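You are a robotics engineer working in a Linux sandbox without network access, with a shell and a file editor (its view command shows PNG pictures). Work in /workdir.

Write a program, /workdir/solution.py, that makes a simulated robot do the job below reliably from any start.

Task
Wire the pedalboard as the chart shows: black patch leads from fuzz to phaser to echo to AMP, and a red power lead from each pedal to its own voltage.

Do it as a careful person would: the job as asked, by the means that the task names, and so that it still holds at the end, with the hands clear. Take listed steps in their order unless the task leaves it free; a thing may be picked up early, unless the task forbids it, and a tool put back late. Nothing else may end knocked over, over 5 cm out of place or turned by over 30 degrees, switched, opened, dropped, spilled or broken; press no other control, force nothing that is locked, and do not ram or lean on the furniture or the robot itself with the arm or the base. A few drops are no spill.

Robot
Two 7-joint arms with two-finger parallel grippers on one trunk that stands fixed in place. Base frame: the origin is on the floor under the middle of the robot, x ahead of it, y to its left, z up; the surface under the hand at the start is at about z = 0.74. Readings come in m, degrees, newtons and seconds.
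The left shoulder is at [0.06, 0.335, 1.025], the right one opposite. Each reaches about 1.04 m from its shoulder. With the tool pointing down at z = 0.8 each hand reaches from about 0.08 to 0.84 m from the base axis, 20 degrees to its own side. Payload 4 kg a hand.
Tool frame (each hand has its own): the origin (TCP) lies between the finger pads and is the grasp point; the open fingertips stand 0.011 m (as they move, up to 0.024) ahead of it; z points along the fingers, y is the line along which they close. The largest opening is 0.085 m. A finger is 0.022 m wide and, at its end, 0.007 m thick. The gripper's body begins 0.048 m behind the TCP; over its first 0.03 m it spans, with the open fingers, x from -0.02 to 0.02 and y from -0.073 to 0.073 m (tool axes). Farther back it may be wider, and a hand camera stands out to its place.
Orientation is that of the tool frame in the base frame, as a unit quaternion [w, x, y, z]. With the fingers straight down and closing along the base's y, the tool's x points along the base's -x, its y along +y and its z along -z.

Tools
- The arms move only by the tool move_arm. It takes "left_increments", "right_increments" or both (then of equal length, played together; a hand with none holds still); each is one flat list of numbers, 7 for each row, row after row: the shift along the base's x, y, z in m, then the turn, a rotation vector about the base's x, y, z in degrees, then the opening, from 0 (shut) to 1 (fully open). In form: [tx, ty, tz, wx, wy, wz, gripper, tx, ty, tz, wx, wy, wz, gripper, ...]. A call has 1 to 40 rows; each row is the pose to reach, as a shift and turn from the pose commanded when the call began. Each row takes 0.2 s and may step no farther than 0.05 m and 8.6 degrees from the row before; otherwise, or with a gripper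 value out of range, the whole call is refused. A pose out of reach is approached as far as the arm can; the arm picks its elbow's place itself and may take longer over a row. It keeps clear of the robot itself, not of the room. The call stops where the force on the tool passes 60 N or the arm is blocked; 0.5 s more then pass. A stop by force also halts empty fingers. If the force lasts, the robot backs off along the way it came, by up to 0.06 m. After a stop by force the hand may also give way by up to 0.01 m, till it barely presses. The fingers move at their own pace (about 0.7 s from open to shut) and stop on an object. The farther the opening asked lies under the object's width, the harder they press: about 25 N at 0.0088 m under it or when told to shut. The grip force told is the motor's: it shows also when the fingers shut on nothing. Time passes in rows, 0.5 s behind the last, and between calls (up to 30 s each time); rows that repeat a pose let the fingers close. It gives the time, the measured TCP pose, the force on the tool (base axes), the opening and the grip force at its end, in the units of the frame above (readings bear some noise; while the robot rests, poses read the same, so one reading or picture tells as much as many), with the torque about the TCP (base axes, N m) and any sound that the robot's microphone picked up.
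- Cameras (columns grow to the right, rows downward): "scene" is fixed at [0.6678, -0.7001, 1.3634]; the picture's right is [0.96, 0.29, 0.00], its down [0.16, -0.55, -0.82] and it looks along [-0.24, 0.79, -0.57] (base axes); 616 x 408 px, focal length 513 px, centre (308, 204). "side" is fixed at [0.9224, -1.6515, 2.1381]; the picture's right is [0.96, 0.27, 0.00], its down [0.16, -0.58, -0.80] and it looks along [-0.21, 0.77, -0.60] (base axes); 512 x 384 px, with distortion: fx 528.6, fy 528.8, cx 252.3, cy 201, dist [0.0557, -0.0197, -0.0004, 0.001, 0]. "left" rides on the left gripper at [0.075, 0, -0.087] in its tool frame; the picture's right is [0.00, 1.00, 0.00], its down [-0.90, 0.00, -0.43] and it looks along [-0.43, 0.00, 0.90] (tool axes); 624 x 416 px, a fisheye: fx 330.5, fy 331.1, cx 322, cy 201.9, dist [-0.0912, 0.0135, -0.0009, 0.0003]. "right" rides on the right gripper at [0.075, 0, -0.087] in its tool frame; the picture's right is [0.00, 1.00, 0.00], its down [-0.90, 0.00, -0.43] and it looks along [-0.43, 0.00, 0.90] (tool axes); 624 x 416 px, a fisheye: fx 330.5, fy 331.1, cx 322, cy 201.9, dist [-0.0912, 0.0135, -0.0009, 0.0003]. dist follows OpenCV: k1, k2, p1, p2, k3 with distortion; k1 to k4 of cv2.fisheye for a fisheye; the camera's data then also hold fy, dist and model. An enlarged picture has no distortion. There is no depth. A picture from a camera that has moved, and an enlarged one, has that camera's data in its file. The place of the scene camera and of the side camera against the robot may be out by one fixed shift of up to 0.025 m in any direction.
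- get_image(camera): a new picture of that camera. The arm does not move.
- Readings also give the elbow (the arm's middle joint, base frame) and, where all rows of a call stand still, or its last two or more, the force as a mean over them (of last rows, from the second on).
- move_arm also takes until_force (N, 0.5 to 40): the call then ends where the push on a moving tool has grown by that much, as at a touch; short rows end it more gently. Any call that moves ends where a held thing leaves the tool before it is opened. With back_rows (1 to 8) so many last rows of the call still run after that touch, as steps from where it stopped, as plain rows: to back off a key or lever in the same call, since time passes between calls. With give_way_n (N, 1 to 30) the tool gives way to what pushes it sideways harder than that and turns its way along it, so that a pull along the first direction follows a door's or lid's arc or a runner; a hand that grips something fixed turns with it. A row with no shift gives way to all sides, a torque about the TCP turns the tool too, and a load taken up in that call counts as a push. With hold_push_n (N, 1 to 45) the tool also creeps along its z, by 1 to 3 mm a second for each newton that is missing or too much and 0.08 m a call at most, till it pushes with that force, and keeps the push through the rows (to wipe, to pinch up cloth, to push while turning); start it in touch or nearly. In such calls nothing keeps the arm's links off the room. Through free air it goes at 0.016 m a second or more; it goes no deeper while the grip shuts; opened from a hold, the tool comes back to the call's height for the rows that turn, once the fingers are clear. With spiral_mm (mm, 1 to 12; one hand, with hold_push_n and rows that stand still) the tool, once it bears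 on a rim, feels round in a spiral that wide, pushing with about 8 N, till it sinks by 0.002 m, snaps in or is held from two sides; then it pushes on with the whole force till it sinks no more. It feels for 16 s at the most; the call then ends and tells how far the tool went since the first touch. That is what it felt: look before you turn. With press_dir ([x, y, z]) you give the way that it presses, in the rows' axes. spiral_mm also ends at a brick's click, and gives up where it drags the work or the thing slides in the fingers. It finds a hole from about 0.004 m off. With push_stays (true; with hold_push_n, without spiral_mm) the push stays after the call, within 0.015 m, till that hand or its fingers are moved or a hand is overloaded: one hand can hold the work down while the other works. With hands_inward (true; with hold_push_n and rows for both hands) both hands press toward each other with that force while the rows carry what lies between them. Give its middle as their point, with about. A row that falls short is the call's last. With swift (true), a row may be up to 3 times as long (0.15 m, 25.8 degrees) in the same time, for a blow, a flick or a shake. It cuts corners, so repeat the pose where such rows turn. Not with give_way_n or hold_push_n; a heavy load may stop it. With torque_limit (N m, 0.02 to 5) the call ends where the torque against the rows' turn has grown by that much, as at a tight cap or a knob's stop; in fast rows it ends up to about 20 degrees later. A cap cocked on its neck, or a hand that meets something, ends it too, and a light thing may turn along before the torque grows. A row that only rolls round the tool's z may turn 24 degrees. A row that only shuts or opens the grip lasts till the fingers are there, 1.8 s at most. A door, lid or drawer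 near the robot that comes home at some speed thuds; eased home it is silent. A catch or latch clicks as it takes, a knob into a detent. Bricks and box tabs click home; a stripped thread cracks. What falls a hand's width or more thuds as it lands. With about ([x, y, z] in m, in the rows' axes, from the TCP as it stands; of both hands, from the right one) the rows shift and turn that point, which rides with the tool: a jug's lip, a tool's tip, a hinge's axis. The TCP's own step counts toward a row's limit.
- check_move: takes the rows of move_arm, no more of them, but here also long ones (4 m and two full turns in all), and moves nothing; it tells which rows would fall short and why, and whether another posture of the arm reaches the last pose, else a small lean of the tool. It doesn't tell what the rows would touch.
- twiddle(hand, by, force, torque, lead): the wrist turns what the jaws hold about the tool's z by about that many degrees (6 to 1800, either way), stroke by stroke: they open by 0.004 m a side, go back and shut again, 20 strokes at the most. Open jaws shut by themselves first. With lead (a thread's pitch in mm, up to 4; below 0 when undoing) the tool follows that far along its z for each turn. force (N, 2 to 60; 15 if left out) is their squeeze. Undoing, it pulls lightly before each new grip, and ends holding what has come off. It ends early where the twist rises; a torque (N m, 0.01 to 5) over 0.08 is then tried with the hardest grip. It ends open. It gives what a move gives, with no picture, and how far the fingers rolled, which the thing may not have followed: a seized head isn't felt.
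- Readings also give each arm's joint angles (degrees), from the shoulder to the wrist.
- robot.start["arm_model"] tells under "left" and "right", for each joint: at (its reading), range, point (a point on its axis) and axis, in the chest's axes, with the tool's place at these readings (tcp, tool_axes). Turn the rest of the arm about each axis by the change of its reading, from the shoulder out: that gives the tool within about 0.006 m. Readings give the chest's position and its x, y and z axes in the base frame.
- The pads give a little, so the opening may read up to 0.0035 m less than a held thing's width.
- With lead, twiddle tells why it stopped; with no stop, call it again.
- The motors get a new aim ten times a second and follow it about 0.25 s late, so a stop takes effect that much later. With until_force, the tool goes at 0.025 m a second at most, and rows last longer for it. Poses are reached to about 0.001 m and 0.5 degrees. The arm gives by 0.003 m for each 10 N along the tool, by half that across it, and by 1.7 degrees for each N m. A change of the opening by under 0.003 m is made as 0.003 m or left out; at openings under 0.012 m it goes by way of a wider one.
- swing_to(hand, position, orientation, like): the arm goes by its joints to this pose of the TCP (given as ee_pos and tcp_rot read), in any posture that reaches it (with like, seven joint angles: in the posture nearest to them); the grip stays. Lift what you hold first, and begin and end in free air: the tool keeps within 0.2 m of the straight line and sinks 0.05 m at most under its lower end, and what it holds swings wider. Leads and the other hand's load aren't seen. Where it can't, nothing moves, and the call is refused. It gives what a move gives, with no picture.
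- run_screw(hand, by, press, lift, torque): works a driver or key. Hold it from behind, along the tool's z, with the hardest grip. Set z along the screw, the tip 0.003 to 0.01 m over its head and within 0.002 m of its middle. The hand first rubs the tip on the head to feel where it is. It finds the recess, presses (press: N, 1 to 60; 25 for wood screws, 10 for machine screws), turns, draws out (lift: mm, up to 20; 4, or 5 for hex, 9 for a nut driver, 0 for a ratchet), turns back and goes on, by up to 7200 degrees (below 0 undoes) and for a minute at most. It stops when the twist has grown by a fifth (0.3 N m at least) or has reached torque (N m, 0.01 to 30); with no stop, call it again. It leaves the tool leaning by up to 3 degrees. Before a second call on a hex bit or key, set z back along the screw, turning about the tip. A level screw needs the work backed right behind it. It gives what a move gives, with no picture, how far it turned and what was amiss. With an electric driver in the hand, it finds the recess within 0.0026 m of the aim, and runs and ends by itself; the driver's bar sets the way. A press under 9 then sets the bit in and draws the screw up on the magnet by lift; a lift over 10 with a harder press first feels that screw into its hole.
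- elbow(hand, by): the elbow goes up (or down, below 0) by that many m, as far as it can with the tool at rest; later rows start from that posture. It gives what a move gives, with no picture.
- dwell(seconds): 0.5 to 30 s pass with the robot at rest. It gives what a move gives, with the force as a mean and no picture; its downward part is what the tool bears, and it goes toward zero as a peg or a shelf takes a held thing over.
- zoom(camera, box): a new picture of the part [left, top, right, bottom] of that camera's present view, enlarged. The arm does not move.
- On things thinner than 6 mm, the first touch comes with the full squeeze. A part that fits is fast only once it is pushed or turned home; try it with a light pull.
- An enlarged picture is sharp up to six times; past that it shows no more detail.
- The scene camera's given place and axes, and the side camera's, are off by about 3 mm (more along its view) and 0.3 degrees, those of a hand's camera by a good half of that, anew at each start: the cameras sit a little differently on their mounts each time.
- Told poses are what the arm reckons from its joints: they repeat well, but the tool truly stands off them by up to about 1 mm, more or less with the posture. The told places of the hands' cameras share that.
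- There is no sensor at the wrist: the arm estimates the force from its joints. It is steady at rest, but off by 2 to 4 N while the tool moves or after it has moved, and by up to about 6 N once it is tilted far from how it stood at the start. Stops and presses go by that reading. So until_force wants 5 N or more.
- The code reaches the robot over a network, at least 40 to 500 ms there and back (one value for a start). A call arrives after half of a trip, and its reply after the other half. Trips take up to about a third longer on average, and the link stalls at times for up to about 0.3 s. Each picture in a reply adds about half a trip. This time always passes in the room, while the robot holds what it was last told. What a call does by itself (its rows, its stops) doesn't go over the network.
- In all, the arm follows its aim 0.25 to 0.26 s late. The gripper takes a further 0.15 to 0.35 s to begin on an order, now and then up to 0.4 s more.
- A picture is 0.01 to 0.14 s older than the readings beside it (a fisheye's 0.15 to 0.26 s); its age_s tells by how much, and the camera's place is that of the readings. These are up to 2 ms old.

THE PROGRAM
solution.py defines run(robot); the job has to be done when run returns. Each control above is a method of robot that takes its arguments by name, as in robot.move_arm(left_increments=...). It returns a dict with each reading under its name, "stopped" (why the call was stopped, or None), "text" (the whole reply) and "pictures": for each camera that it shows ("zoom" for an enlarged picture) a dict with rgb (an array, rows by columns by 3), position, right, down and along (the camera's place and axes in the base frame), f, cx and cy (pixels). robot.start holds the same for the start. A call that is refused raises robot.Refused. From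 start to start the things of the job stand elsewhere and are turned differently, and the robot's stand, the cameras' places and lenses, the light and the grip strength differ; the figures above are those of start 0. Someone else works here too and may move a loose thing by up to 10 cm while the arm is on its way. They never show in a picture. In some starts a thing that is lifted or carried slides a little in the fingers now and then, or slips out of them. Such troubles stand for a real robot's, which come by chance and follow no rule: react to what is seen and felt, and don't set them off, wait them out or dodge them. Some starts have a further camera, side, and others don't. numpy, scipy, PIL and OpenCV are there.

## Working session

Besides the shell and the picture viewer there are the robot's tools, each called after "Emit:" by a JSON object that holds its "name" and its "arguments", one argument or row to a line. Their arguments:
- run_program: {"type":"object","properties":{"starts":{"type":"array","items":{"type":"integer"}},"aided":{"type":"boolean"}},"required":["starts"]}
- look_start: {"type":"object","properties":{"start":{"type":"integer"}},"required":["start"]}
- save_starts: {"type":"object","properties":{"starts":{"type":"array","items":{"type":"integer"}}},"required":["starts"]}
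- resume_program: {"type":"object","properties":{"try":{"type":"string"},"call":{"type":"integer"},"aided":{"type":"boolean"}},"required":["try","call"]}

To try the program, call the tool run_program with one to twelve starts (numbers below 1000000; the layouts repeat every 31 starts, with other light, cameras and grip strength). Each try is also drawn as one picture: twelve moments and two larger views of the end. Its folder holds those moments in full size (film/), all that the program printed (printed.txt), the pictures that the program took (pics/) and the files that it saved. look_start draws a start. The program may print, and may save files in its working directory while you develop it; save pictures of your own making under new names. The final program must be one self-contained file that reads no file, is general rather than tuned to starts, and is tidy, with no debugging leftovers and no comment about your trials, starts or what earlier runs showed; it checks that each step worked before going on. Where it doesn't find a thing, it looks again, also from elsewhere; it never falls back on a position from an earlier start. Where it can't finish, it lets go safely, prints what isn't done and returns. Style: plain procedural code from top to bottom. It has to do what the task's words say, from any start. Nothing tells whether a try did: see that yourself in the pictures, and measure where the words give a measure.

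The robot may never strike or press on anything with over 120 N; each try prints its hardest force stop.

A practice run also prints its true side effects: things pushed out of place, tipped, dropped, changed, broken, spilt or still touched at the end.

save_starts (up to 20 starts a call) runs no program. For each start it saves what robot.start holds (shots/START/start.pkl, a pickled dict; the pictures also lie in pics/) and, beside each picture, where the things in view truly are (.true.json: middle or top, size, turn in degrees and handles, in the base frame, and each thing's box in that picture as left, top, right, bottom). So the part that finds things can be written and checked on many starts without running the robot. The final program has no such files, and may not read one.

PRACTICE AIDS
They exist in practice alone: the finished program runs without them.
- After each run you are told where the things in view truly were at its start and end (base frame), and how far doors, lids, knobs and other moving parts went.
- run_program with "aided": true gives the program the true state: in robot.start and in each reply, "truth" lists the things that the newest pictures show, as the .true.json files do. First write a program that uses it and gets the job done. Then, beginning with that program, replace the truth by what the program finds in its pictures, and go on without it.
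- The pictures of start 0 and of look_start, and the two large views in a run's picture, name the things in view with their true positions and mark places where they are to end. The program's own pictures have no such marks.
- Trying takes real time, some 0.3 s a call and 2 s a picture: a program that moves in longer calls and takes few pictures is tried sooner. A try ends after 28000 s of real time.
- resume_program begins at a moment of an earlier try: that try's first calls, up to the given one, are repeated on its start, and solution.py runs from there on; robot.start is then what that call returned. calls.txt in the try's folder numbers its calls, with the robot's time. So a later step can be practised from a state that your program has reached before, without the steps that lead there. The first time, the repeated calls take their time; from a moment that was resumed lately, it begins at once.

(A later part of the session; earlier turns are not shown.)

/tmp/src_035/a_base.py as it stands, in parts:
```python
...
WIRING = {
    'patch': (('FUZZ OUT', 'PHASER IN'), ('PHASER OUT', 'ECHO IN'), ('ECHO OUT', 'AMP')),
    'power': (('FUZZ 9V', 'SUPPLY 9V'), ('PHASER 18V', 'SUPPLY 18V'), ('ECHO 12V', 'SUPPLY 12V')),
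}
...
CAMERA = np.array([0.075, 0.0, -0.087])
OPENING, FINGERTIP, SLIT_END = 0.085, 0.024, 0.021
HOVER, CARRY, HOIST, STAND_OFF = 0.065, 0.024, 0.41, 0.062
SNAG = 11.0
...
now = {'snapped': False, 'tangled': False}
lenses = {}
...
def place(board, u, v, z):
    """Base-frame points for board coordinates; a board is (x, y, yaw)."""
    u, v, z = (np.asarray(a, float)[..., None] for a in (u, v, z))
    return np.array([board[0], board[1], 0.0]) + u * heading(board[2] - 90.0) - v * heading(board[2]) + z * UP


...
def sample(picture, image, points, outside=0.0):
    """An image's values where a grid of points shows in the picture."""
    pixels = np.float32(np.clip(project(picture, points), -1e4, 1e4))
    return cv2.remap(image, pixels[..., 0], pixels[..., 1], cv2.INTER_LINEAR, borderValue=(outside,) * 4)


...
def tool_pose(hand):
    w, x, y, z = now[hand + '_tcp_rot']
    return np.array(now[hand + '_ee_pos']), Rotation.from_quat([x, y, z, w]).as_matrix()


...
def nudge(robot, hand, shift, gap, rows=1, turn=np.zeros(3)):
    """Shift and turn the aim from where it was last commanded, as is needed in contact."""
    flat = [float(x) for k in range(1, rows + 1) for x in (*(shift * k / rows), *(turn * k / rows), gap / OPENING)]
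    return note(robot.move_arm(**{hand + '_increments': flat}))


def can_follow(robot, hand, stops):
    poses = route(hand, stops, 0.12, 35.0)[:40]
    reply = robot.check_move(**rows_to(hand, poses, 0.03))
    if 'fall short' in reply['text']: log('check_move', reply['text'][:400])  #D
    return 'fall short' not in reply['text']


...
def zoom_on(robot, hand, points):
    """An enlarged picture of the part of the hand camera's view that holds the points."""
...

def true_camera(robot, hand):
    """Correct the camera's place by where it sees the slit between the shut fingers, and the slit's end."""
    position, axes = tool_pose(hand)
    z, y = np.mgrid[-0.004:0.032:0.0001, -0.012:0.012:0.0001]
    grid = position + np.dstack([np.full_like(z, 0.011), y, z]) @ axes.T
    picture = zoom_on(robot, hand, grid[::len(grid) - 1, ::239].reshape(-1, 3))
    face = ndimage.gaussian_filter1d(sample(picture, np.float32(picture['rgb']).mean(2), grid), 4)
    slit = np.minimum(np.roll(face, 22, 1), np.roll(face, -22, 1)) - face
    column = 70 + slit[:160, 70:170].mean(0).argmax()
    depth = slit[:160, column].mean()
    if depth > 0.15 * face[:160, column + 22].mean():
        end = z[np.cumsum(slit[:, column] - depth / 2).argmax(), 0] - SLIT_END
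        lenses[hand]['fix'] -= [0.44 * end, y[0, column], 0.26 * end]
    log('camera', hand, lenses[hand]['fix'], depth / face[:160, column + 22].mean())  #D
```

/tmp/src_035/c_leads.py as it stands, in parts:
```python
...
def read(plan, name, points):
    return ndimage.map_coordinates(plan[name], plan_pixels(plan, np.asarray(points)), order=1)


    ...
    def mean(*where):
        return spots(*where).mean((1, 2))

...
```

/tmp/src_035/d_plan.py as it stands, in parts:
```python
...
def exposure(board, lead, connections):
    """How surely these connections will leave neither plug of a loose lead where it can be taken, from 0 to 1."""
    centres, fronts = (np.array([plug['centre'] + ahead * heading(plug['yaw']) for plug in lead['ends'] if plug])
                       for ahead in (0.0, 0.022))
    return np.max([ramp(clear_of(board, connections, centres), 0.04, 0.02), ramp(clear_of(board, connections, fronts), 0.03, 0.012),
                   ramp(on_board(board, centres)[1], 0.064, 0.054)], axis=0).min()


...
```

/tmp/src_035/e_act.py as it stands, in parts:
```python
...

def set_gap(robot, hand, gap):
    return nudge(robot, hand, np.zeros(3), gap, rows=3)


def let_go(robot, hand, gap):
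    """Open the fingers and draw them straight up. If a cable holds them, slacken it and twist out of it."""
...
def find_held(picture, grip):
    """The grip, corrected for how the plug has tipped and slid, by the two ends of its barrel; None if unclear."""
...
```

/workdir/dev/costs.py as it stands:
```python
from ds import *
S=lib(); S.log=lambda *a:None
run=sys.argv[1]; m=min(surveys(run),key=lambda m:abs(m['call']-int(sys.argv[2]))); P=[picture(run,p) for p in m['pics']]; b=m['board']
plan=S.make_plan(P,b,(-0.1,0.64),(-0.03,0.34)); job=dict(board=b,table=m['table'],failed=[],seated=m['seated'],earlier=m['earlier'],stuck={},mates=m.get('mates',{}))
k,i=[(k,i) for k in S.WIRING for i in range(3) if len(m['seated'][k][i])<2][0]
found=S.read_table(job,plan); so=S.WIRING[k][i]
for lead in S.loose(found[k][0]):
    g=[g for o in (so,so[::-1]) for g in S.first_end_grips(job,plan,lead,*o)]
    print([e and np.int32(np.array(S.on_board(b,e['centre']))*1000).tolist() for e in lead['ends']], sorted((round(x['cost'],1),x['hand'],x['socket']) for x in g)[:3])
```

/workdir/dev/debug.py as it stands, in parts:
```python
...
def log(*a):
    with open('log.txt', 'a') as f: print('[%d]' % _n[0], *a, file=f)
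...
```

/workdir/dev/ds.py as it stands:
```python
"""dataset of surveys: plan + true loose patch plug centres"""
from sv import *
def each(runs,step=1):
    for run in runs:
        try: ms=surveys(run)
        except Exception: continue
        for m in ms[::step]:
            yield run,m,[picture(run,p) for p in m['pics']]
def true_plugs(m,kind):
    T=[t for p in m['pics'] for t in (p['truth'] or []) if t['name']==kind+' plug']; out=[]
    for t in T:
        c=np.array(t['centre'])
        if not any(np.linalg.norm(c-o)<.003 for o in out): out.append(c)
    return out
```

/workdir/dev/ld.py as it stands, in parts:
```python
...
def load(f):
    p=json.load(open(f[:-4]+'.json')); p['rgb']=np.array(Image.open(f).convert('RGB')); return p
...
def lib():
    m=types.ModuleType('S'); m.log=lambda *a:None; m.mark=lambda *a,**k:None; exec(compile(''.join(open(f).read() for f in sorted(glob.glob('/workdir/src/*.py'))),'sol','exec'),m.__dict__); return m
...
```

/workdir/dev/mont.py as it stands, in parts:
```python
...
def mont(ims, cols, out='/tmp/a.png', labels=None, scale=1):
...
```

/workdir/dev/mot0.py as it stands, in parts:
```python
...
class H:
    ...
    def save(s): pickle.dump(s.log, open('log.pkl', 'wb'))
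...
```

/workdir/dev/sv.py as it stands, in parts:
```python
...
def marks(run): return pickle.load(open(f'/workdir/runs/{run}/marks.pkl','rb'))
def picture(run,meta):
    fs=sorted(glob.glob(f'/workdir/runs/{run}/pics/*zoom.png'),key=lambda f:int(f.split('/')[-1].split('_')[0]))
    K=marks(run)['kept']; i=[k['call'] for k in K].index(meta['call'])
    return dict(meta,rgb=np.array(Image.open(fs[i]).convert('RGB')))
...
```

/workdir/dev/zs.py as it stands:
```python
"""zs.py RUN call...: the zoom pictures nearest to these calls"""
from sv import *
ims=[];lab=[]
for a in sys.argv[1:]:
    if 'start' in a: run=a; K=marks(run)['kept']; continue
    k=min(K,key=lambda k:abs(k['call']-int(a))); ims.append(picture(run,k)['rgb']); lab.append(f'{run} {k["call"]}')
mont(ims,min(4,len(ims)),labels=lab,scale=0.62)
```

```bash
cd /workdir; ls runs/035_start2018/pics | head -8; cd dev; cat mont.py | head -20; python3 - <<'EOF'
import cv2,numpy as np,glob
from mont import mont
ims=[]
for r in ('035_start2018','034_start1246'):
    fs=sorted(glob.glob(f'../runs/{r}/pics/*.png'))
    print(fs[:6])
    for f in fs:
        if f.endswith('000_right.png'): ims.append(cv2.imread(f)[...,::-1].copy())
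    z=[f for f in fs if 'zoom' in f]
    ims.append(cv2.resize(cv2.imread(z[1])[...,::-1],(416,416)))
mont(ims,2)
EOF
```

```text
000_left.json
000_left.png
000_right.json
000_right.png
000_scene.json
000_scene.png
000_side.json
000_side.png
import sys, numpy as np
from PIL import Image, ImageDraw
def mont(ims, cols, out='/tmp/a.png', labels=None, scale=1):
    ims=[np.array(Image.open(i).convert('RGB')) if isinstance(i,str) else i for i in ims]
    H=max(i.shape[0] for i in ims);W=max(i.shape[1] for i in ims)
    o=np.zeros((H*(-(-len(ims)//cols)),W*cols,3),np.uint8)
    for k,i in enumerate(ims):
        if i.ndim==2: i=np.dstack([i]*3)
        o[k//cols*H:k//cols*H+i.shape[0],k%cols*W:k%cols*W+i.shape[1]]=i
    im=Image.fromarray(o)
    if scale!=1: im=im.resize((int(im.width*scale),int(im.height*scale)),Image.LANCZOS)
    if labels:
        d=ImageDraw.Draw(im)
        for k,l in enumerate(labels): d.text((k%cols*W*scale+3,k//cols*H*scale+3),str(l),fill=(0,255,0))
    im.save(out)
if __name__=='__main__':
    mont(sys.argv[3:],int(sys.argv[1]),labels=[f.split('/')[-1] for f in sys.argv[3:]],scale=float(sys.argv[2]))
['../runs/035_start2018/pics/000_left.png', '../runs/035_start2018/pics/000_right.png', '../runs/035_start2018/pics/000_scene.png', '../runs/035_start2018/pics/000_side.png', '../runs/035_start2018/pics/004_zoom.png', '../runs/035_start2018/pics/011_zoom.png']
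['../runs/034_start1246/pics/000_left.png', '../runs/034_start1246/pics/000_right.png', '../runs/034_start1246/pics/000_scene.png', '../runs/034_start1246/pics/000_side.png', '../runs/034_start1246/pics/004_zoom.png', '../runs/034_start1246/pics/011_zoom.png']
```

View /tmp/a.png

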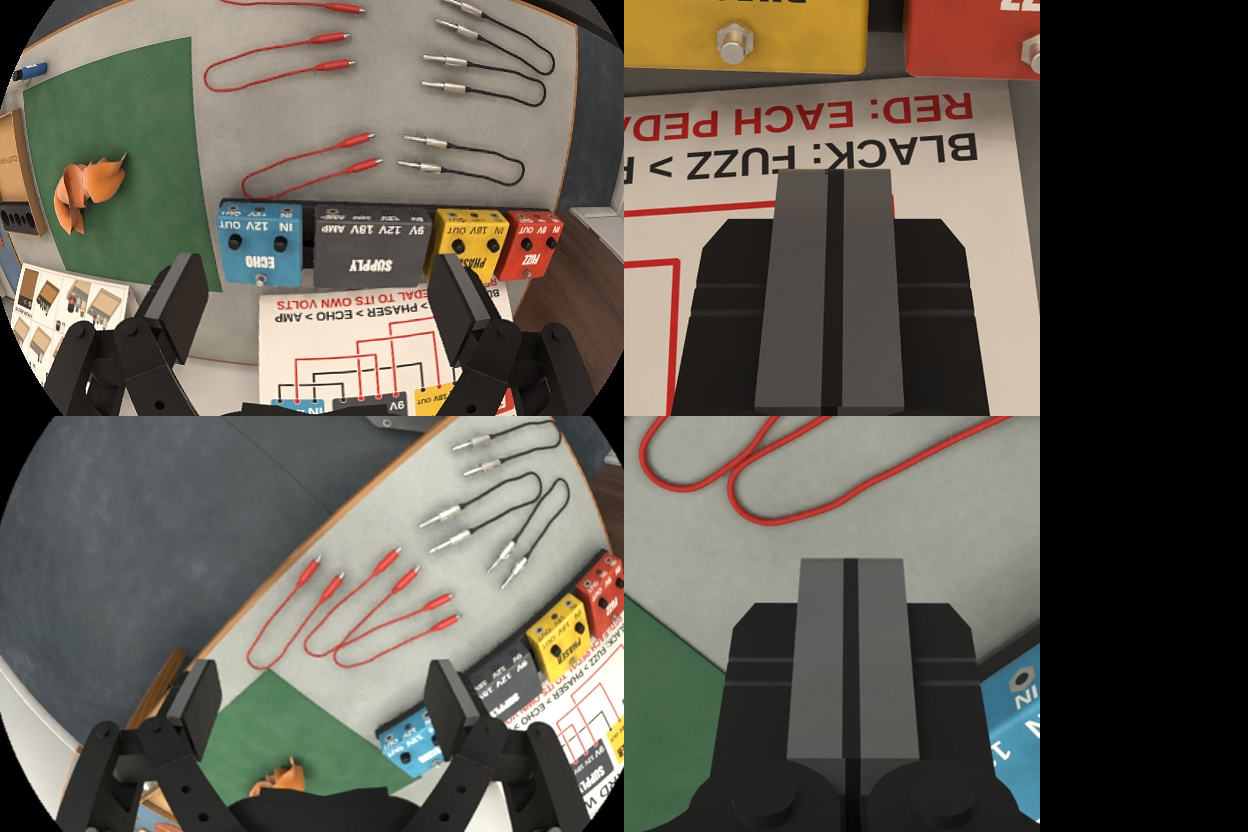

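```bash
cd /workdir/dev; cat > padw.py <<'EOF'
from ds import *
import glob,re
from scipy import ndimage
S=lib(); out=[]
for run in sorted(r.split('/')[-1] for r in glob.glob('../runs/03[345]*')):
    M=marks(run); t=open(f'../runs/{run}/log.txt').read(); rows=[]
    for part in t.split('] try ')[1:]:
        h=re.search(r'held (\S+) (\S+)',part); s=re.search(r'socket \D+?\d*V? (\d\.\d+) \[\s*(\S+)\s+(\S+?)\s*\]',part)
        if h and s: rows.append([float(h[1]),float(h[2]),float(s[2]),float(s[3])])
    r=np.median(rows,0); mdip=np.mean(np.clip(np.array(rows)[:,1]-r[1],-2,2))+r[1]
    k=[k for k in M['kept'] if k['hand']=='right'][0]; P=picture(run,k); pos,axes=k['tool']
    P=dict(P,position=np.array(P['position'])+axes@M['fix']['right'])
    z,y=np.mgrid[-0.024:0.010:0.00005,-0.012:0.012:0.00005]
    face=S.sample(P,np.float32(P['rgb']).mean(2),pos+np.dstack([0*z+.011,y,z])@axes.T,np.nan)
    prof=face[z[:,0]>-0.006].mean(0); g=ndimage.gaussian_filter1d(prof,3,order=1); Y=y[0]*1000
    def pk(sign,a,b,g=g,Y=Y):
        m=np.flatnonzero((Y>a)&(Y<b)); i=m[np.nanargmax(sign*g[m])]; f=sign*g[i-1:i+2]; return Y[i]+(Y[1]-Y[0])*0.5*(f[0]-f[2])/(f[0]-2*f[1]+f[2])
    e=[pk(1,-9.5,-5.5),pk(-1,-2,0),pk(1,0,2),pk(-1,5.5,9.5)]
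    col=face[:,(abs(abs(Y)-6.3)<0.5)].mean(1); gz=ndimage.gaussian_filter1d(col,3,order=1)
    try: base=pk(1,-21,-12,gz,z[:,0]*1000)
    except Exception: base=np.nan
    out.append([e[3]-e[0],e[2]-e[1],base,r[0],mdip,r[3]])
    print(run[4:],'outer %.2f slit %.2f base %.2f | slide %.1f dip %.1f v %.1f'%tuple(out[-1]),'gap',k['gap'])
o=np.array(out); print(np.round(np.corrcoef(np.nan_to_num(o,nan=np.nanmean(o[:,2])).T),2)); print(np.nanmean(o,0),np.nanstd(o,0)); np.save('/tmp/padw.npy',o)
EOF
python3 padw.py
```

```text
start33 outer 11.69 slit 1.65 base -13.98 | slide 0.2 dip -2.0 v -3.7 gap 0.0
start36 outer 11.50 slit 1.62 base -13.08 | slide 0.8 dip -0.3 v -1.3 gap 0.0
start39 outer 11.49 slit 1.62 base -16.59 | slide -0.5 dip -1.8 v -2.7 gap 0.0
start40 outer 12.45 slit 1.56 base -16.15 | slide -1.5 dip 0.3 v 0.3 gap 0.0
start47 outer 11.60 slit 1.63 base -13.82 | slide 0.0 dip -1.7 v -1.6 gap 0.0
start66 outer 11.24 slit 1.57 base -14.05 | slide -1.5 dip -0.3 v 1.6 gap 0.0
start1246 outer 11.19 slit 1.50 base -17.97 | slide -2.2 dip 3.2 v 1.5 gap 0.0
start1251 outer 11.42 slit 1.59 base -12.51 | slide -1.5 dip -0.7 v -1.5 gap 0.0
start1252 outer 11.25 slit 1.58 base -11.92 | slide -0.8 dip -0.2 v -1.0 gap 0.0
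start1253 outer 11.42 slit 1.58 base -12.18 | slide 0.8 dip 0.2 v -0.6 gap 0.0
start1255 outer 11.34 slit 1.58 base -12.67 | slide 0.8 dip -0.7 v -0.3 gap 0.0
start1257 outer 11.41 slit 1.59 base -11.98 | slide 0.5 dip -2.2 v -5.5 gap 0.0
start1258 outer 11.43 slit 1.62 base -20.67 | slide -0.8 dip -0.8 v -1.5 gap 0.0
start1259 outer 11.40 slit 1.58 base -12.80 | slide 0.0 dip -1.1 v -0.6 gap 0.0
start1260 outer 11.50 slit 1.61 base -13.38 | slide -0.5 dip -0.5 v -2.2 gap 0.0
start1262 outer 11.36 slit 1.85 base -12.46 | slide 0.5 dip -0.2 v -0.9 gap 0.0
start1263 outer 11.46 slit 1.59 base -12.02 | slide -0.5 dip -0.3 v -0.8 gap 0.0
start1267 outer 11.41 slit 1.60 base -14.67 | slide -0.8 dip -0.8 v 0.3 gap 0.0
start2015 outer 11.10 slit 1.83 base -12.08 | slide -2.2 dip 1.7 v -0.6 gap 0.0
start2016 outer 11.58 slit 1.55 base -16.15 | slide 0.5 dip -1.3 v -1.6 gap 0.0
start2018 outer 11.45 slit 1.62 base -13.71 | slide 1.8 dip -4.3 v -4.0 gap 0.0
start2028 outer 11.61 slit 1.62 base -13.61 | slide -0.5 dip -2.2 v -2.5 gap 0.0
start2035 outer 11.08 slit 1.56 base -14.02 | slide -2.8 dip 0.8 v 0.5 gap 0.0
start2036 outer 11.37 slit 1.59 base -17.35 | slide -0.2 dip -1.2 v -0.9 gap 0.0
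start2039 outer 11.53 slit 1.61 base -13.31 | slide 0.5 dip -1.2 v -2.4 gap 0.0
start2040 outer 11.52 slit 1.60 base -17.74 | slide -1.2 dip -1.5 v -2.5 gap 0.0
start2041 outer 11.21 slit 1.59 base nan | slide -1.5 dip 1.5 v 0.4 gap 0.0
start2043 outer 11.30 slit 1.60 base -16.26 | slide -0.2 dip -0.5 v -2.2 gap 0.0
start2044 outer 11.48 slit 1.59 base -17.07 | slide 1.0 dip -0.7 v -0.3 gap 0.0
start2045 outer 11.40 slit 1.59 base -12.58 | slide -0.2 dip -0.5 v -0.9 gap 0.0
[[ 1.   -0.15 -0.16  0.22 -0.31 -0.2 ]
 [-0.15  1.    0.29  0.07 -0.01 -0.17]
 [-0.16  0.29  1.    0.18 -0.05 -0.12]
 [ 0.22  0.07  0.18  1.   -0.66 -0.52]
 [-0.31 -0.01 -0.05 -0.66  1.    0.76]
 [-0.2  -0.17 -0.12 -0.52  0.76  1.  ]]
[ 11.43939781   1.6080866  -14.3714629   -0.40833333  -0.64038462
  -1.245     ] [0.23549448 0.0674237  2.22431418 1.04778205 1.33715383 1.52607066]
```

```bash
cd /workdir/dev; sed -i 's/pk(1,-9.5,-5.5)/pk(1,-7,-4.5)/; s/pk(-1,5.5,9.5)/pk(-1,4.5,7)/; s/abs(abs(Y)-6.3)<0.5/abs(abs(Y)-4.8)<0.5/; s/pk(1,-21,-12,gz/pk(1,-19,-11,gz/' padw.py; cat >> padw.py <<'EOF'
EOF
python3 - <<'EOF'
s=open('padw.py').read()
s=s.replace("S=lib(); out=[]","S=lib(); out=[]; ims=[]; lab=[]")
s=s.replace("    prof=face","    if run[9:] in ('2018','1246','1257','2035','40','2016','33','2041'): ims.append(np.uint8(np.clip(np.nan_to_num(face[::-2,::2])*2,0,255))); lab.append(run)\n    prof=face")
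s=s.replace("    print(run[4:]","    if 1: print(run[9:]").replace(",'gap',k['gap']","").replace("'outer %.2f slit %.2f base %.2f | slide %.1f dip %.1f v %.1f'","'%.2f %.2f %.2f | %.1f %.1f %.1f'")
s+="mont(ims,4,labels=lab)\n"
open('padw.py','w').write(s)
EOF
python3 padw.py
```

```text
33 11.69 1.65 -14.01 | 0.2 -2.0 -3.7
36 11.50 1.62 -13.42 | 0.8 -0.3 -1.3
39 11.49 1.62 -13.67 | -0.5 -1.8 -2.7
40 11.14 1.56 -12.32 | -1.5 0.3 0.3
47 11.60 1.63 -13.89 | 0.0 -1.7 -1.6
66 11.25 1.57 -12.57 | -1.5 -0.3 1.6
1246 10.78 1.50 -11.37 | -2.2 3.2 1.5
1251 11.42 1.59 -13.07 | -1.5 -0.7 -1.5
1252 11.27 1.58 -12.81 | -0.8 -0.2 -1.0
1253 11.42 1.58 -13.06 | 0.8 0.2 -0.6
1255 11.34 1.58 -12.86 | 0.8 -0.7 -0.3
1257 11.41 1.59 -17.61 | 0.5 -2.2 -5.5
1258 11.43 1.62 -13.70 | -0.8 -0.8 -1.5
1259 11.41 1.58 -12.95 | 0.0 -1.1 -0.6
1260 11.50 1.61 -13.44 | -0.5 -0.5 -2.2
1262 11.36 1.85 -13.07 | 0.5 -0.2 -0.9
1263 11.46 1.59 -13.21 | -0.5 -0.3 -0.8
1267 11.41 1.60 -13.15 | -0.8 -0.8 0.3
2015 11.10 1.83 -12.31 | -2.2 1.7 -0.6
2016 11.58 1.55 -13.47 | 0.5 -1.3 -1.6
2018 11.45 1.62 -17.61 | 1.8 -4.3 -4.0
2028 11.61 1.62 -14.46 | -0.5 -2.2 -2.5
2035 11.15 1.56 -12.31 | -2.8 0.8 0.5
2036 11.37 1.59 -13.47 | -0.2 -1.2 -0.9
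2039 11.53 1.61 -13.38 | 0.5 -1.2 -2.4
2040 11.52 1.60 -13.25 | -1.2 -1.5 -2.5
2041 11.21 1.59 -13.07 | -1.5 1.5 0.4
2043 11.30 1.60 -13.08 | -0.2 -0.5 -2.2
2044 11.48 1.59 -12.98 | 1.0 -0.7 -0.3
2045 11.40 1.59 -13.89 | -0.2 -0.5 -0.9
[[ 1.    0.09 -0.47  0.64 -0.79 -0.63]
 [ 0.09  1.   -0.05  0.07 -0.01 -0.17]
 [-0.47 -0.05  1.   -0.58  0.78  0.82]
 [ 0.64  0.07 -0.58  1.   -0.66 -0.52]
 [-0.79 -0.01  0.78 -0.66  1.    0.76]
 [-0.63 -0.17  0.82 -0.52  0.76  1.  ]]
[ 11.38581414   1.6080866  -13.44865502  -0.40833333  -0.64038462
  -1.245     ] [0.17893932 0.0674237  1.25937376 1.04778205 1.33715383 1.52607066]
```

View /tmp/a.png

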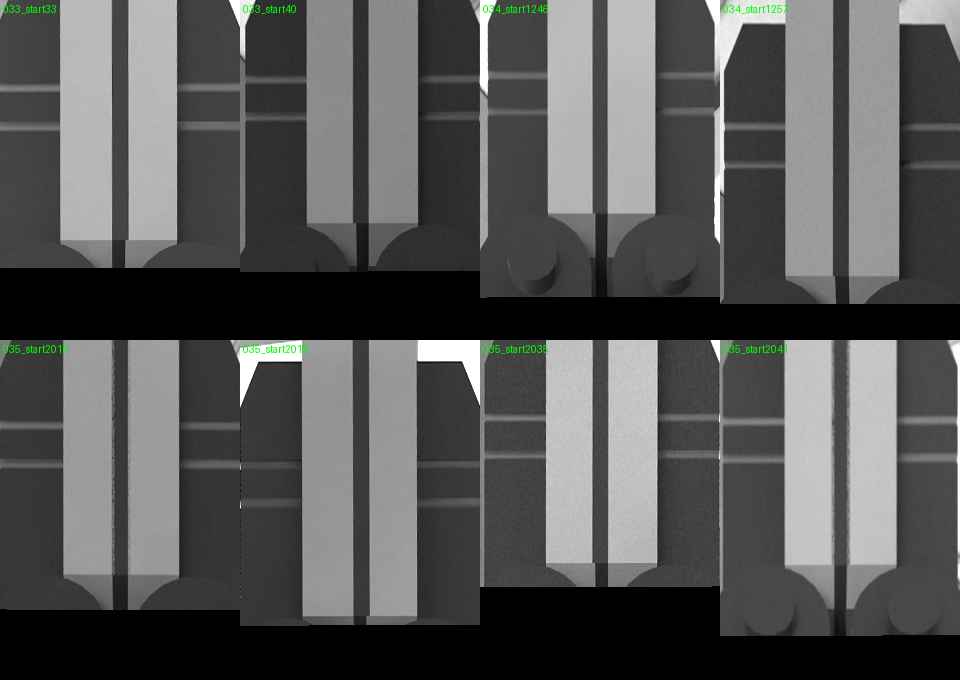

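```bash
cd /workdir/dev; cat > padw2.py <<'EOF'
from ds import *
import glob,re
from scipy import ndimage
S=lib(); out=[]
def measure(P,pos,axes):
    z,y=np.mgrid[-0.022:0.004:0.00005,-0.014:0.014:0.000025]
    face=S.sample(P,np.float32(P['rgb']).mean(2),pos+np.dstack([0*z+.011,y,z])@axes.T,np.nan)
    across=np.nan_to_num(ndimage.gaussian_filter1d(face[-200:].mean(0),6,order=1))
    sides=np.minimum(across[:,None],-across)*(abs(y[0]-y[0,:,None]-0.0114)<0.0015)
    sides=np.sqrt(np.maximum(across[:,None],0)*np.maximum(-across,0))*(abs(y[0]-y[0,:,None]-0.0114)<0.0015)
    l,r=np.unravel_index(sides.argmax(),sides.shape)
    along=np.nan_to_num(ndimage.gaussian_filter1d(face[:,l+20:r-20].mean(1),3,order=1))
    return (y[0,r]-y[0,l])*1000,(y[0,r]+y[0,l])*500,z[along.argmax(),0]*1000,sides.max()/face[-200:,l:r].mean()*100,along.max()/face[-200:,l:r].mean()*100, np.sort(along[(along>np.roll(along,1))&(along>np.roll(along,-1))])[-2]/along.max()
for run in sorted(r.split('/')[-1] for r in glob.glob('../runs/03[1345]*')):
    M=marks(run)
    for hand in ('left','right'):
        k=[k for k in M['kept'] if k['hand']==hand][0]; P=picture(run,k); pos,axes=k['tool']
        m=measure(P,pos,axes); out.append([hand=='right',*m,*(M['fix'][hand]*1000),int(run[9:])])
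o=np.array(out); np.save('/tmp/padw2.npy',o); np.set_printoptions(suppress=True,precision=2,linewidth=200)
print(o.mean(0),np.median(o,0),o.std(0),o.min(0),o.max(0),sep='\n')
print(o[o[:,6]>0.5])
EOF
python3 padw2.py; grep -n "def picture" -A8 sv.py; python3 -c "
import json;print(json.load(open('../start0/pics/000_right.json')))" | cut -c1-400
```

```text
[   0.5    11.35    0.01  -13.38    4.8     3.56    0.22    0.06   -0.02    0.04 1173.62]
[   0.5    11.38   -0.02  -13.05    4.8     3.6     0.2    -0.04    0.1    -0.03 1258.5 ]
[  0.5    0.25   1.15   1.92   0.15   0.83   0.1    1.04   1.17   0.62 800.01]
[  0.    10.78  -3.38 -17.1    4.47   0.08   0.02  -2.95  -3.2   -1.74  33.  ]
[   1.     11.97    3.19   -6.65    5.1     5.06    0.79    2.46    3.5     1.46 2045.  ]
[[ 0.   11.2  -0.37 -6.65  4.95  0.08  0.79 -1.01  0.2  -0.6  33.  ]]
5:def picture(run,meta):
6-    fs=sorted(glob.glob(f'/workdir/runs/{run}/pics/*zoom.png'),key=lambda f:int(f.split('/')[-1].split('_')[0]))
7-    K=marks(run)['kept']; i=[k['call'] for k in K].index(meta['call'])
8-    return dict(meta,rgb=np.array(Image.open(fs[i]).convert('RGB')))
9-def surveys(run): return [m for m in marks(run)['marks'] if m['tag']=='survey']
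10-def desc(S,b,leads): return [(round(float(l['cost']),1), [e and (e.get('socket') or (*np.int32(np.array(S.on_board(b, e['centre'])) * 1000).tolist(), int(S.wrap(e['yaw'] - b[2])), round(float(e['score']), 2))) for e in l['ends']]) for l in leads]
11-if __name__=='__main__':
12-    S=lib(); ims=[];lab=[]; raw='raw' in sys.argv
13-    for a in sys.argv[1:]:
{'position': [0.4265, -0.2107, 1.1174], 'right': [-0.001, 1.0, -0.0003], 'down': [0.9029, 0.001, 0.4299], 'along': [0.4299, 0.0001, -0.9029], 'f': 330.5, 'cx': 322.0, 'cy': 201.9, 'fy': 331.1, 'dist': [-0.0912, 0.0135, -0.0009, 0.0003], 'model': 'fisheye', 'age_s': 0.243}
```

```bash
cd /workdir; python3 - <<'EOF'
p='src/a_base.py'; s=open(p).read()
old=s[s.index("def true_camera("):]
new='''def true_camera(robot, hand):
    """Correct the camera's place by how it sees the side of the shut fingers' pads: their width and rear edge."""
    set_gap(robot, hand, 0.0)
    position, axes = tool_pose(hand)
    z, y = np.mgrid[-0.022:0.004:0.00005, -0.014:0.014:0.000025]
    grid = position + np.dstack([np.full_like(z, PAD_SIDE), y, z]) @ axes.T
    picture = zoom_on(robot, hand, grid[[0, 0, -1, -1], [0, -1, 0, -1]])
    face = sample(picture, np.float32(picture['rgb']).mean(2), grid, np.nan)
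    across = np.nan_to_num(ndimage.gaussian_filter1d(face[-200:].mean(0), 6, order=1))
    sides = np.outer(np.maximum(across, 0), np.maximum(-across, 0)) * (abs(y[0] - y[0, :, None] - PAD_WIDTH) < 0.0015)
    left, right = np.unravel_index(sides.argmax(), sides.shape)
    if np.sqrt(sides.max()) > 0.02 * np.nanmean(face):
        along = np.nan_to_num(ndimage.gaussian_filter1d(face[:, left + 20:right - 20].mean(1), 3, order=1))
        seen = np.array([PAD_SIDE, y[0, [left, right]].mean(), z[along.argmax(), 0]])
        scale = PAD_WIDTH / (y[0, right] - y[0, left])
        fix = [PAD_SIDE, 0.0, PAD_REAR] - CAMERA - scale * (seen - CAMERA)
        if np.linalg.norm(fix) < 0.009:
            lenses[hand]['fix'] = fix
        log('camera', hand, fix, round(scale, 3), np.sqrt(sides.max()) / np.nanmean(face))  #D
'''
s=s.replace(old,new+"\n")
s=s.replace("OPENING, FINGERTIP, SLIT_END = 0.085, 0.024, 0.021\n","OPENING, FINGERTIP = 0.085, 0.024\nPAD_SIDE, PAD_REAR, PAD_WIDTH = 0.011, -0.0132, 0.01137\n")
s=s.replace('''def can_follow(robot''','''def set_gap(robot, hand, gap):
    return nudge(robot, hand, np.zeros(3), gap, rows=3)


def can_follow(robot''')
open(p,'w').write(s)
p='src/e_act.py'; s=open(p).read()
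s=s.replace('''def set_gap(robot, hand, gap):
    return nudge(robot, hand, np.zeros(3), gap, rows=3)


''','')
open(p,'w').write(s)
EOF
dev/build.sh; cd dev; cat > camtest.py <<'EOF'
from ds import *
import glob,re
from scipy.spatial.transform import Rotation
S=lib(); out=[]; got=[]
S.log=lambda *a:got.append(a); S.mark=lambda *a,**k:None; S.set_gap=lambda *a:None
def pose(hand,k):
    q=Rotation.from_matrix(k['tool'][1]).as_quat(); S.now[hand+'_ee_pos']=k['tool'][0]; S.now[hand+'_tcp_rot']=[q[3],*q[:3]]
for run in sorted(r.split('/')[-1] for r in glob.glob('../runs/03[345]*')):
    M=marks(run); k=[k for k in M['kept'] if k['hand']=='right'][0]; P=picture(run,k); pose('right',k)
    S.lenses['right']={'fix':np.zeros(3)}; S.zoom_on=lambda *a:P; S.true_camera(None,'right'); new=S.lenses['right']['fix']; old=M['fix']['right']
    hs=[m for m in M['marks'] if m['tag']=='held' and m['pics'][0]['hand']=='right']; so={m['call']:m for m in M['marks'] if m['tag']=='socket'}
    hs=[m for m in hs if m['call'] in so and so[m['call']]['kind']=='patch'][:6]; res=[]
    for fix in (old,new):
        r=[]
        for m in hs:
            k=m['pics'][0]; Q=picture(run,k); pose('right',k); Q=dict(Q,position=np.array(Q['position'])+k['tool'][1]@(fix-old))
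            S.find_held(Q,dict(kind='patch',hand='right',meant=m['meant'],angles=(0,0,0))); r.append(got[-1][1:4])
        res+=list(np.mean(r,0))
    out.append(res); print(run[9:],np.round(old*1000,1),np.round(new*1000,1),np.round(res,1)[[0,1,3,4]])
o=np.array(out); print(o.mean(0).round(2),o.std(0).round(2))
EOF
python3 camtest.py
```

```text
1530 solution.py
33 [ 0.4 -0.6  0.3] [-1.4 -0.4  3.1] [ 0.6 -2.   0.4 -0.7]
36 [ 0.6 -3.2  0.3] [-0.  -3.2  1.3] [ 0.9 -0.3  0.9  0. ]
39 [-0.9 -2.5 -0.5] [-1.4 -2.3  0.6] [ 0.2 -2.  -0.2 -2. ]
40 [0.3 1.5 0.2] [ 1.7  1.3 -2.4] [-2.5  0.  -2.4 -2. ]
47 [-0.4  0.3 -0.2] [-1.5  0.5  1.8] [ 0.2 -1.7  0.2  0. ]
66 [0.1 0.1 0.1] [ 0.7 -0.  -1.2] [-2.1 -1.3 -1.8 -1.7]
1246 [-1.  -1.5 -0.6] [ 2.5 -1.7 -6.7] [-2.3  3.  -0.4 -0.7]
1251 [-0.1  2.4 -0.1] [-0.3  2.3  0. ] [-1.1 -0.7 -0.8 -0.7]
1252 [1.8 2.8 1.1] [2.5 2.7 0. ] [-1.1 -0.7 -0.6 -1. ]
1253 [-0.  -0.5 -0. ] [-0.3 -0.4  0.2] [0.9 0.  1.2 0. ]
1255 [-0.  -0.2 -0. ] [ 0.1 -0.  -0.5] [ 1.2 -1.   1.3 -1.7]
1257 [-1.7  1.7 -1. ] [-1.8  1.5  3.5] [ 2.9 -2.3 -0.6  0. ]
1258 [-2.9  0.9 -1.7] [-3.2  1.1 -0.8] [-1.6 -3.3 -2.1 -3.3]
1259 [ 1.3 -0.3  0.8] [ 1.1 -0.5  0.7] [-1.7 -2.  -1.6 -2.3]
1260 [-0.2  0.7 -0.1] [-1.   0.8  1. ] [-0.2 -0.7  0.   0. ]
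1262 [ 0.4 -1.8  0.3] [ 0.5 -1.8  0. ] [0.8 0.  0.8 0. ]
1263 [-0.3 -1.1 -0.2] [-0.7 -1.   0.4] [ 0.  -0.7  0.2  0. ]
1267 [ 1.1 -0.3  0.6] [ 0.8 -0.4  0.8] [-1.2 -0.7 -1.   0. ]
2015 [-0.7  0.9 -0.4] [ 1.   0.9 -3.3] [-3.4  1.3 -2.6  0. ]
2016 [0.5 0.7 0.3] [-0.7  0.6  2. ] [ 0.4 -1.   0.5  0. ]
2018 [-0.7  0.8 -0.4] [-1.3  0.9  4.7] [ 1.7 -5.3 -1.3 -1.7]
2028 [-1.1  0.9 -0.6] [-2.3  1.   1.3] [-0.1 -3.7 -0.2 -2.3]
2035 [1.8 1.2 1.1] [ 3.1  1.1 -1.2] [-2.9  0.7 -2.3 -0.3]
2036 [-0.4  0.2 -0.2] [-0.4  0.  -0.5] [ 0.1 -1.7  0.4 -1.7]
2039 [ 0.8 -2.1  0.5] [-0.  -1.9  1.6] [ 1.2 -1.3  1.5  0. ]
2040 [-0.8  0.  -0.5] [-1.5  0.1  0.5] [ 0.5 -1.7  0.3 -1.7]
2041 [-0.7 -1.3 -0.4] [ 0.3 -1.3 -2.3] [-1.4  1.  -0.6  0. ]
2043 [-0.4  1.1 -0.2] [ 0.1  1.2 -0.9] [-0.7 -1.  -0.8 -1.3]
2044 [-0.1 -2.9 -0.1] [-0.7 -2.7  0.4] [ 0.9 -3.3  1.2 -3. ]
2045 [-1.1 -0.5 -0.7] [-1.4 -0.3 -0.3] [-0.6 -0.7 -0.5 -0.3]
[-0.34 -1.1   0.81 -0.36 -0.94  0.81] [1.45 1.58 0.05 1.14 1.01 0.04]
```

```bash
cd /workdir; sed -i 's/np.linalg.norm(fix) < 0.009/np.linalg.norm(fix) < 0.012/' src/a_base.py; dev/build.sh; cd dev; python3 sv.py raw 035_start2015 12 103 181 217 035_start2035 329 356 035_start2036 382 394
```

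```text
1530 solution.py
```

View /tmp/a.png

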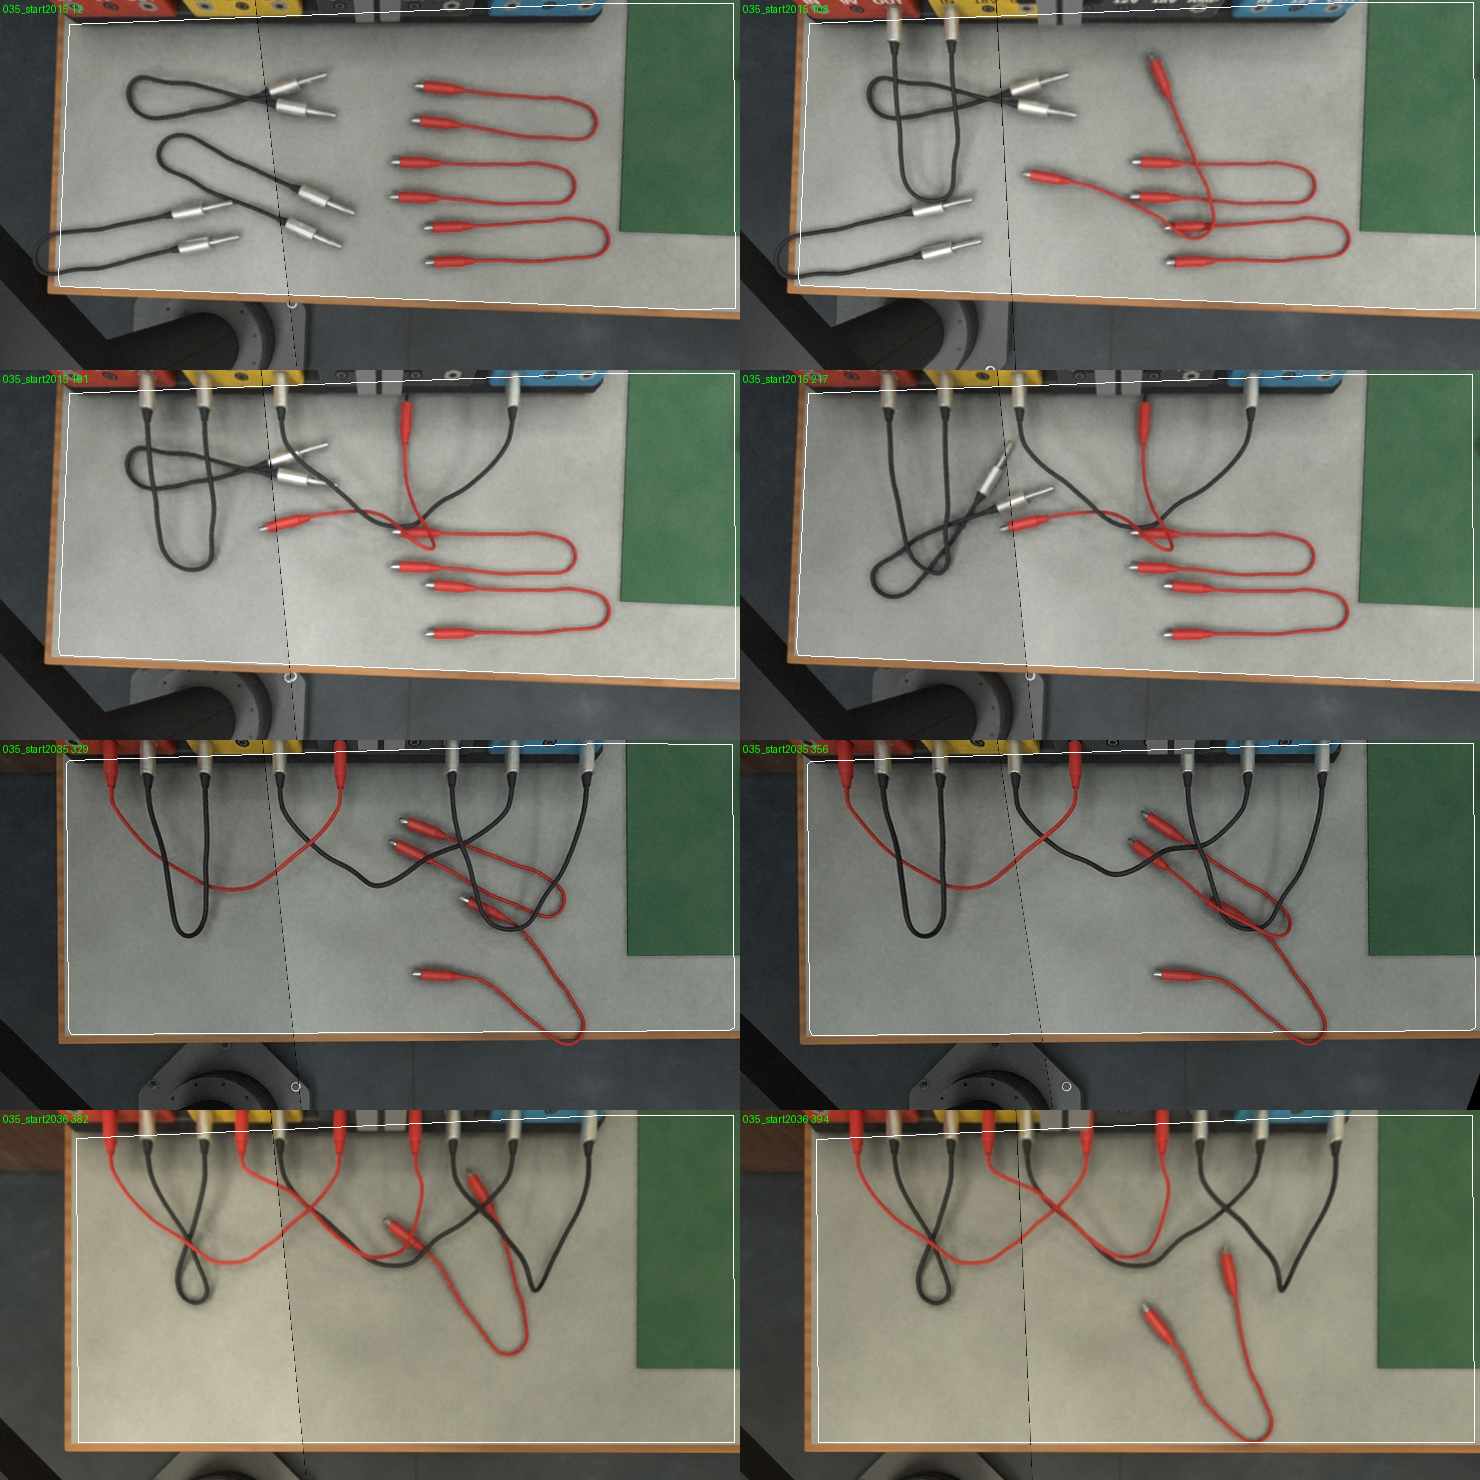

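```bash
cd /workdir/dev; awk -F'[][]' '$2>=394 && $2<=410' ../runs/035_start2036/log.txt | grep -v "^\[[0-9]*\]    !" | cut -c1-200; grep leads ../runs/035_start2015/log.txt | head -4 | cut -c1-260; python3 costs.py 035_start2015 12; python3 costs.py 035_start2015 103; python3 zs.py 035_start2036 397 035_start2040 258
```

```text
[394] survey [ 0.4718  0.2999 45.0388] 0.4 1048.4
[394] leads [(3.7, ['FUZZ 9V', 'SUPPLY 9V']), (12.8, ['PHASER 18V', 'SUPPLY 18V']), (-14.0, [(388, 129, 11, 0.81), (316, 183, 38, 1.0)])] 50.0
[394] try right SUPPLY 12V [388 129] (15, 0) 0 gap 0.022 retreat 0.0 2.2 (array([460, 199], dtype=int32), -90, 0.0)
[397] close look [0.4 1.9 0. ] 0.6 0.8 0.81
[399] down [ 0.2 -0.3  0.6] [-1.2, -1.0, 1.8] None
[400] gap 0.0108 38.4 [-1.2, -1.0, 1.7]
[401] go failed right (array([ 0.6499, -0.0705,  0.9211]), array([57.4, 15. ,  0. ])) [ 0.649  -0.0628  0.8508] [-7.2, 64.7, -66.2, 71.2, -123.4, -63.1, 3.0] ["stopped in row 7 (right hand): the force
[401] carried False 0.0108 [0.3, 2.4, -2.1] [-7.2, 64.7, -66.2, 71.2, -123.4, -63.1, 3.0]
[405] go failed right (array([ 0.649 , -0.0714,  0.94  ]), array([57.1824, 15.3869,  0.1252])) [ 0.6489 -0.0638  0.8534] [-7.6, 64.2, -65.9, 71.7, -124.1, -62.2, 3.1] ["stopped in row 6 (right hand): 
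[405] TANGLE [0.8, 2.4, -1.7] [-1.5 -0.6  3. ] [ 0.6489 -0.0638  0.8534]
[407] FAILED SUPPLY 12V 1089.3
[410] survey [ 0.472   0.2994 45.0549] 0.54 1091.8
[410] leads [(6.7, ['FUZZ 9V', 'SUPPLY 9V']), (15.8, ['PHASER 18V', 'SUPPLY 18V']), (-20.6, [(314, 179, 50, 0.97), (386, 130, 14, 0.95)])] 50.0
[410] try right SUPPLY 12V [314 179] (15, 0) 0 gap 0.022 retreat 0.0 2.2 (array([450, 199], dtype=int32), -90, 0.0)
[12] leads [(-17.3, [(213, 166, -114, 0.99), (200, 198, -115, 0.99)]), (-14.7, [(88, 181, -81, 0.94), (94, 215, -79, 0.94)]), (-9.9, [(184, 59, -72, 0.89), (191, 77, -103, 0.94)])] 50.0
[54] leads [(-6.0, ['FUZZ OUT', (202, 148, -65, 0.95)]), (-16.0, [(191, 77, -103, 0.91), (183, 59, -72, 0.88)]), (-13.8, [(96, 221, -78, 0.94), (89, 181, -72, 0.78)])] 39.0
[87] leads [(6.6, ['FUZZ OUT', 'PHASER IN']), (-15.9, [(96, 220, -77, 0.95), (87, 178, -79, 0.8)]), (-16.6, [(184, 59, -69, 0.92), (191, 77, -103, 0.94)])] 50.0
[103] leads [(8.2, ['FUZZ OUT', 'PHASER IN']), (-16.0, [(96, 221, -78, 0.96), (88, 178, -79, 0.8)]), (-16.4, [(191, 77, -103, 0.9), (184, 59, -73, 0.87)])] 50.0
[[213, 166], [200, 198]] [(np.float64(1.3), 'right', 'FUZZ OUT'), (np.float64(1.3), 'right', 'FUZZ OUT'), (np.float64(1.3), 'right', 'PHASER IN')]
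[[88, 181], [94, 215]] [(np.float64(2.2), 'right', 'PHASER IN'), (np.float64(2.3), 'right', 'FUZZ OUT'), (np.float64(2.3), 'right', 'PHASER IN')]
[[184, 59], [191, 77]] []
[[96, 221], [88, 178]] [(np.float64(2.3), 'right', 'ECHO IN'), (np.float64(2.5), 'right', 'ECHO IN'), (np.float64(2.7), 'right', 'PHASER OUT')]
[[191, 77], [184, 59]] []
```

View /tmp/a.png

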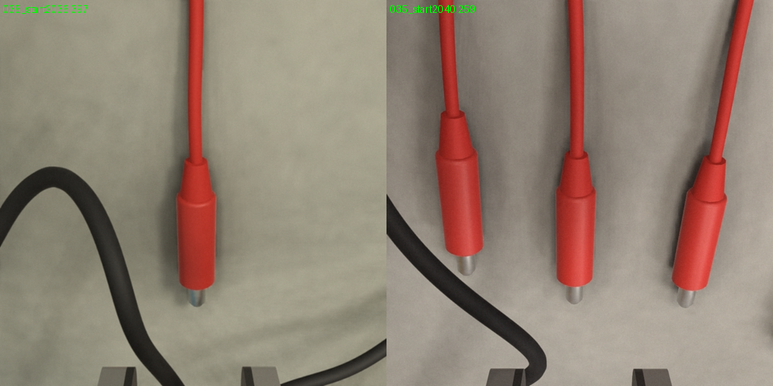

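```bash
cd /workdir/dev; cat > expo2.py <<'EOF'
from ds import *
import glob,re
S=lib(); b=np.zeros(3)
for f in sorted(glob.glob('../runs/03[345]*/log.txt')):
    L=open(f).read().split('\n'); out=[]
    for i,l in enumerate(L):
        m=re.match(r'\[(\d+)\] leads (.*) \S+$',l)
        if not m: continue
        leads=eval(m[2]); done=[e for c,e in leads if isinstance(e[0],str)]
        if any(not isinstance(e[1],str) for e in done) or len(done)>1 or int(m[1])>150: continue
        nxt=next((x for x in L[i+1:i+4] if '] try' in x),None)
        if not nxt: continue
        ch=[int(x) for x in re.search(r'\[\s*(-?\d+)\s+(-?\d+)\]',nxt[5:]).groups()]
        for c,e in leads:
            if isinstance(e[0],str) or not e[0] or any(p and list(p[:2])==ch for p in e): continue
            lead={'ends':[p and {'centre':S.place(b,p[0]/1000,p[1]/1000,.746),'yaw':p[2]} for p in e]}
            x=S.exposure(b,lead,list(S.WIRING['patch'][:len(done)+1]))
            if x>0.4: out.append('[%s] %s %.1f'%(m[1],[p and p[:2] for p in e],x))
    if out: print(f.split('/')[-2],out)
EOF
python3 expo2.py
```

```text
033_start40 ['[12] [(134, 75), (129, 40)] 1.0', '[102] [(134, 74), (128, 40)] 1.0']
034_start1253 ['[12] [(89, 135), (87, 166)] 1.0']
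034_start1259 ['[12] [(82, 91), (82, 56)] 1.0']
035_start2015 ['[103] [(191, 77), (184, 59)] 1.0']
035_start2045 ['[12] [(75, 120), (67, 154)] 1.0', '[104] [(68, 153), (70, 133)] 1.0']
```

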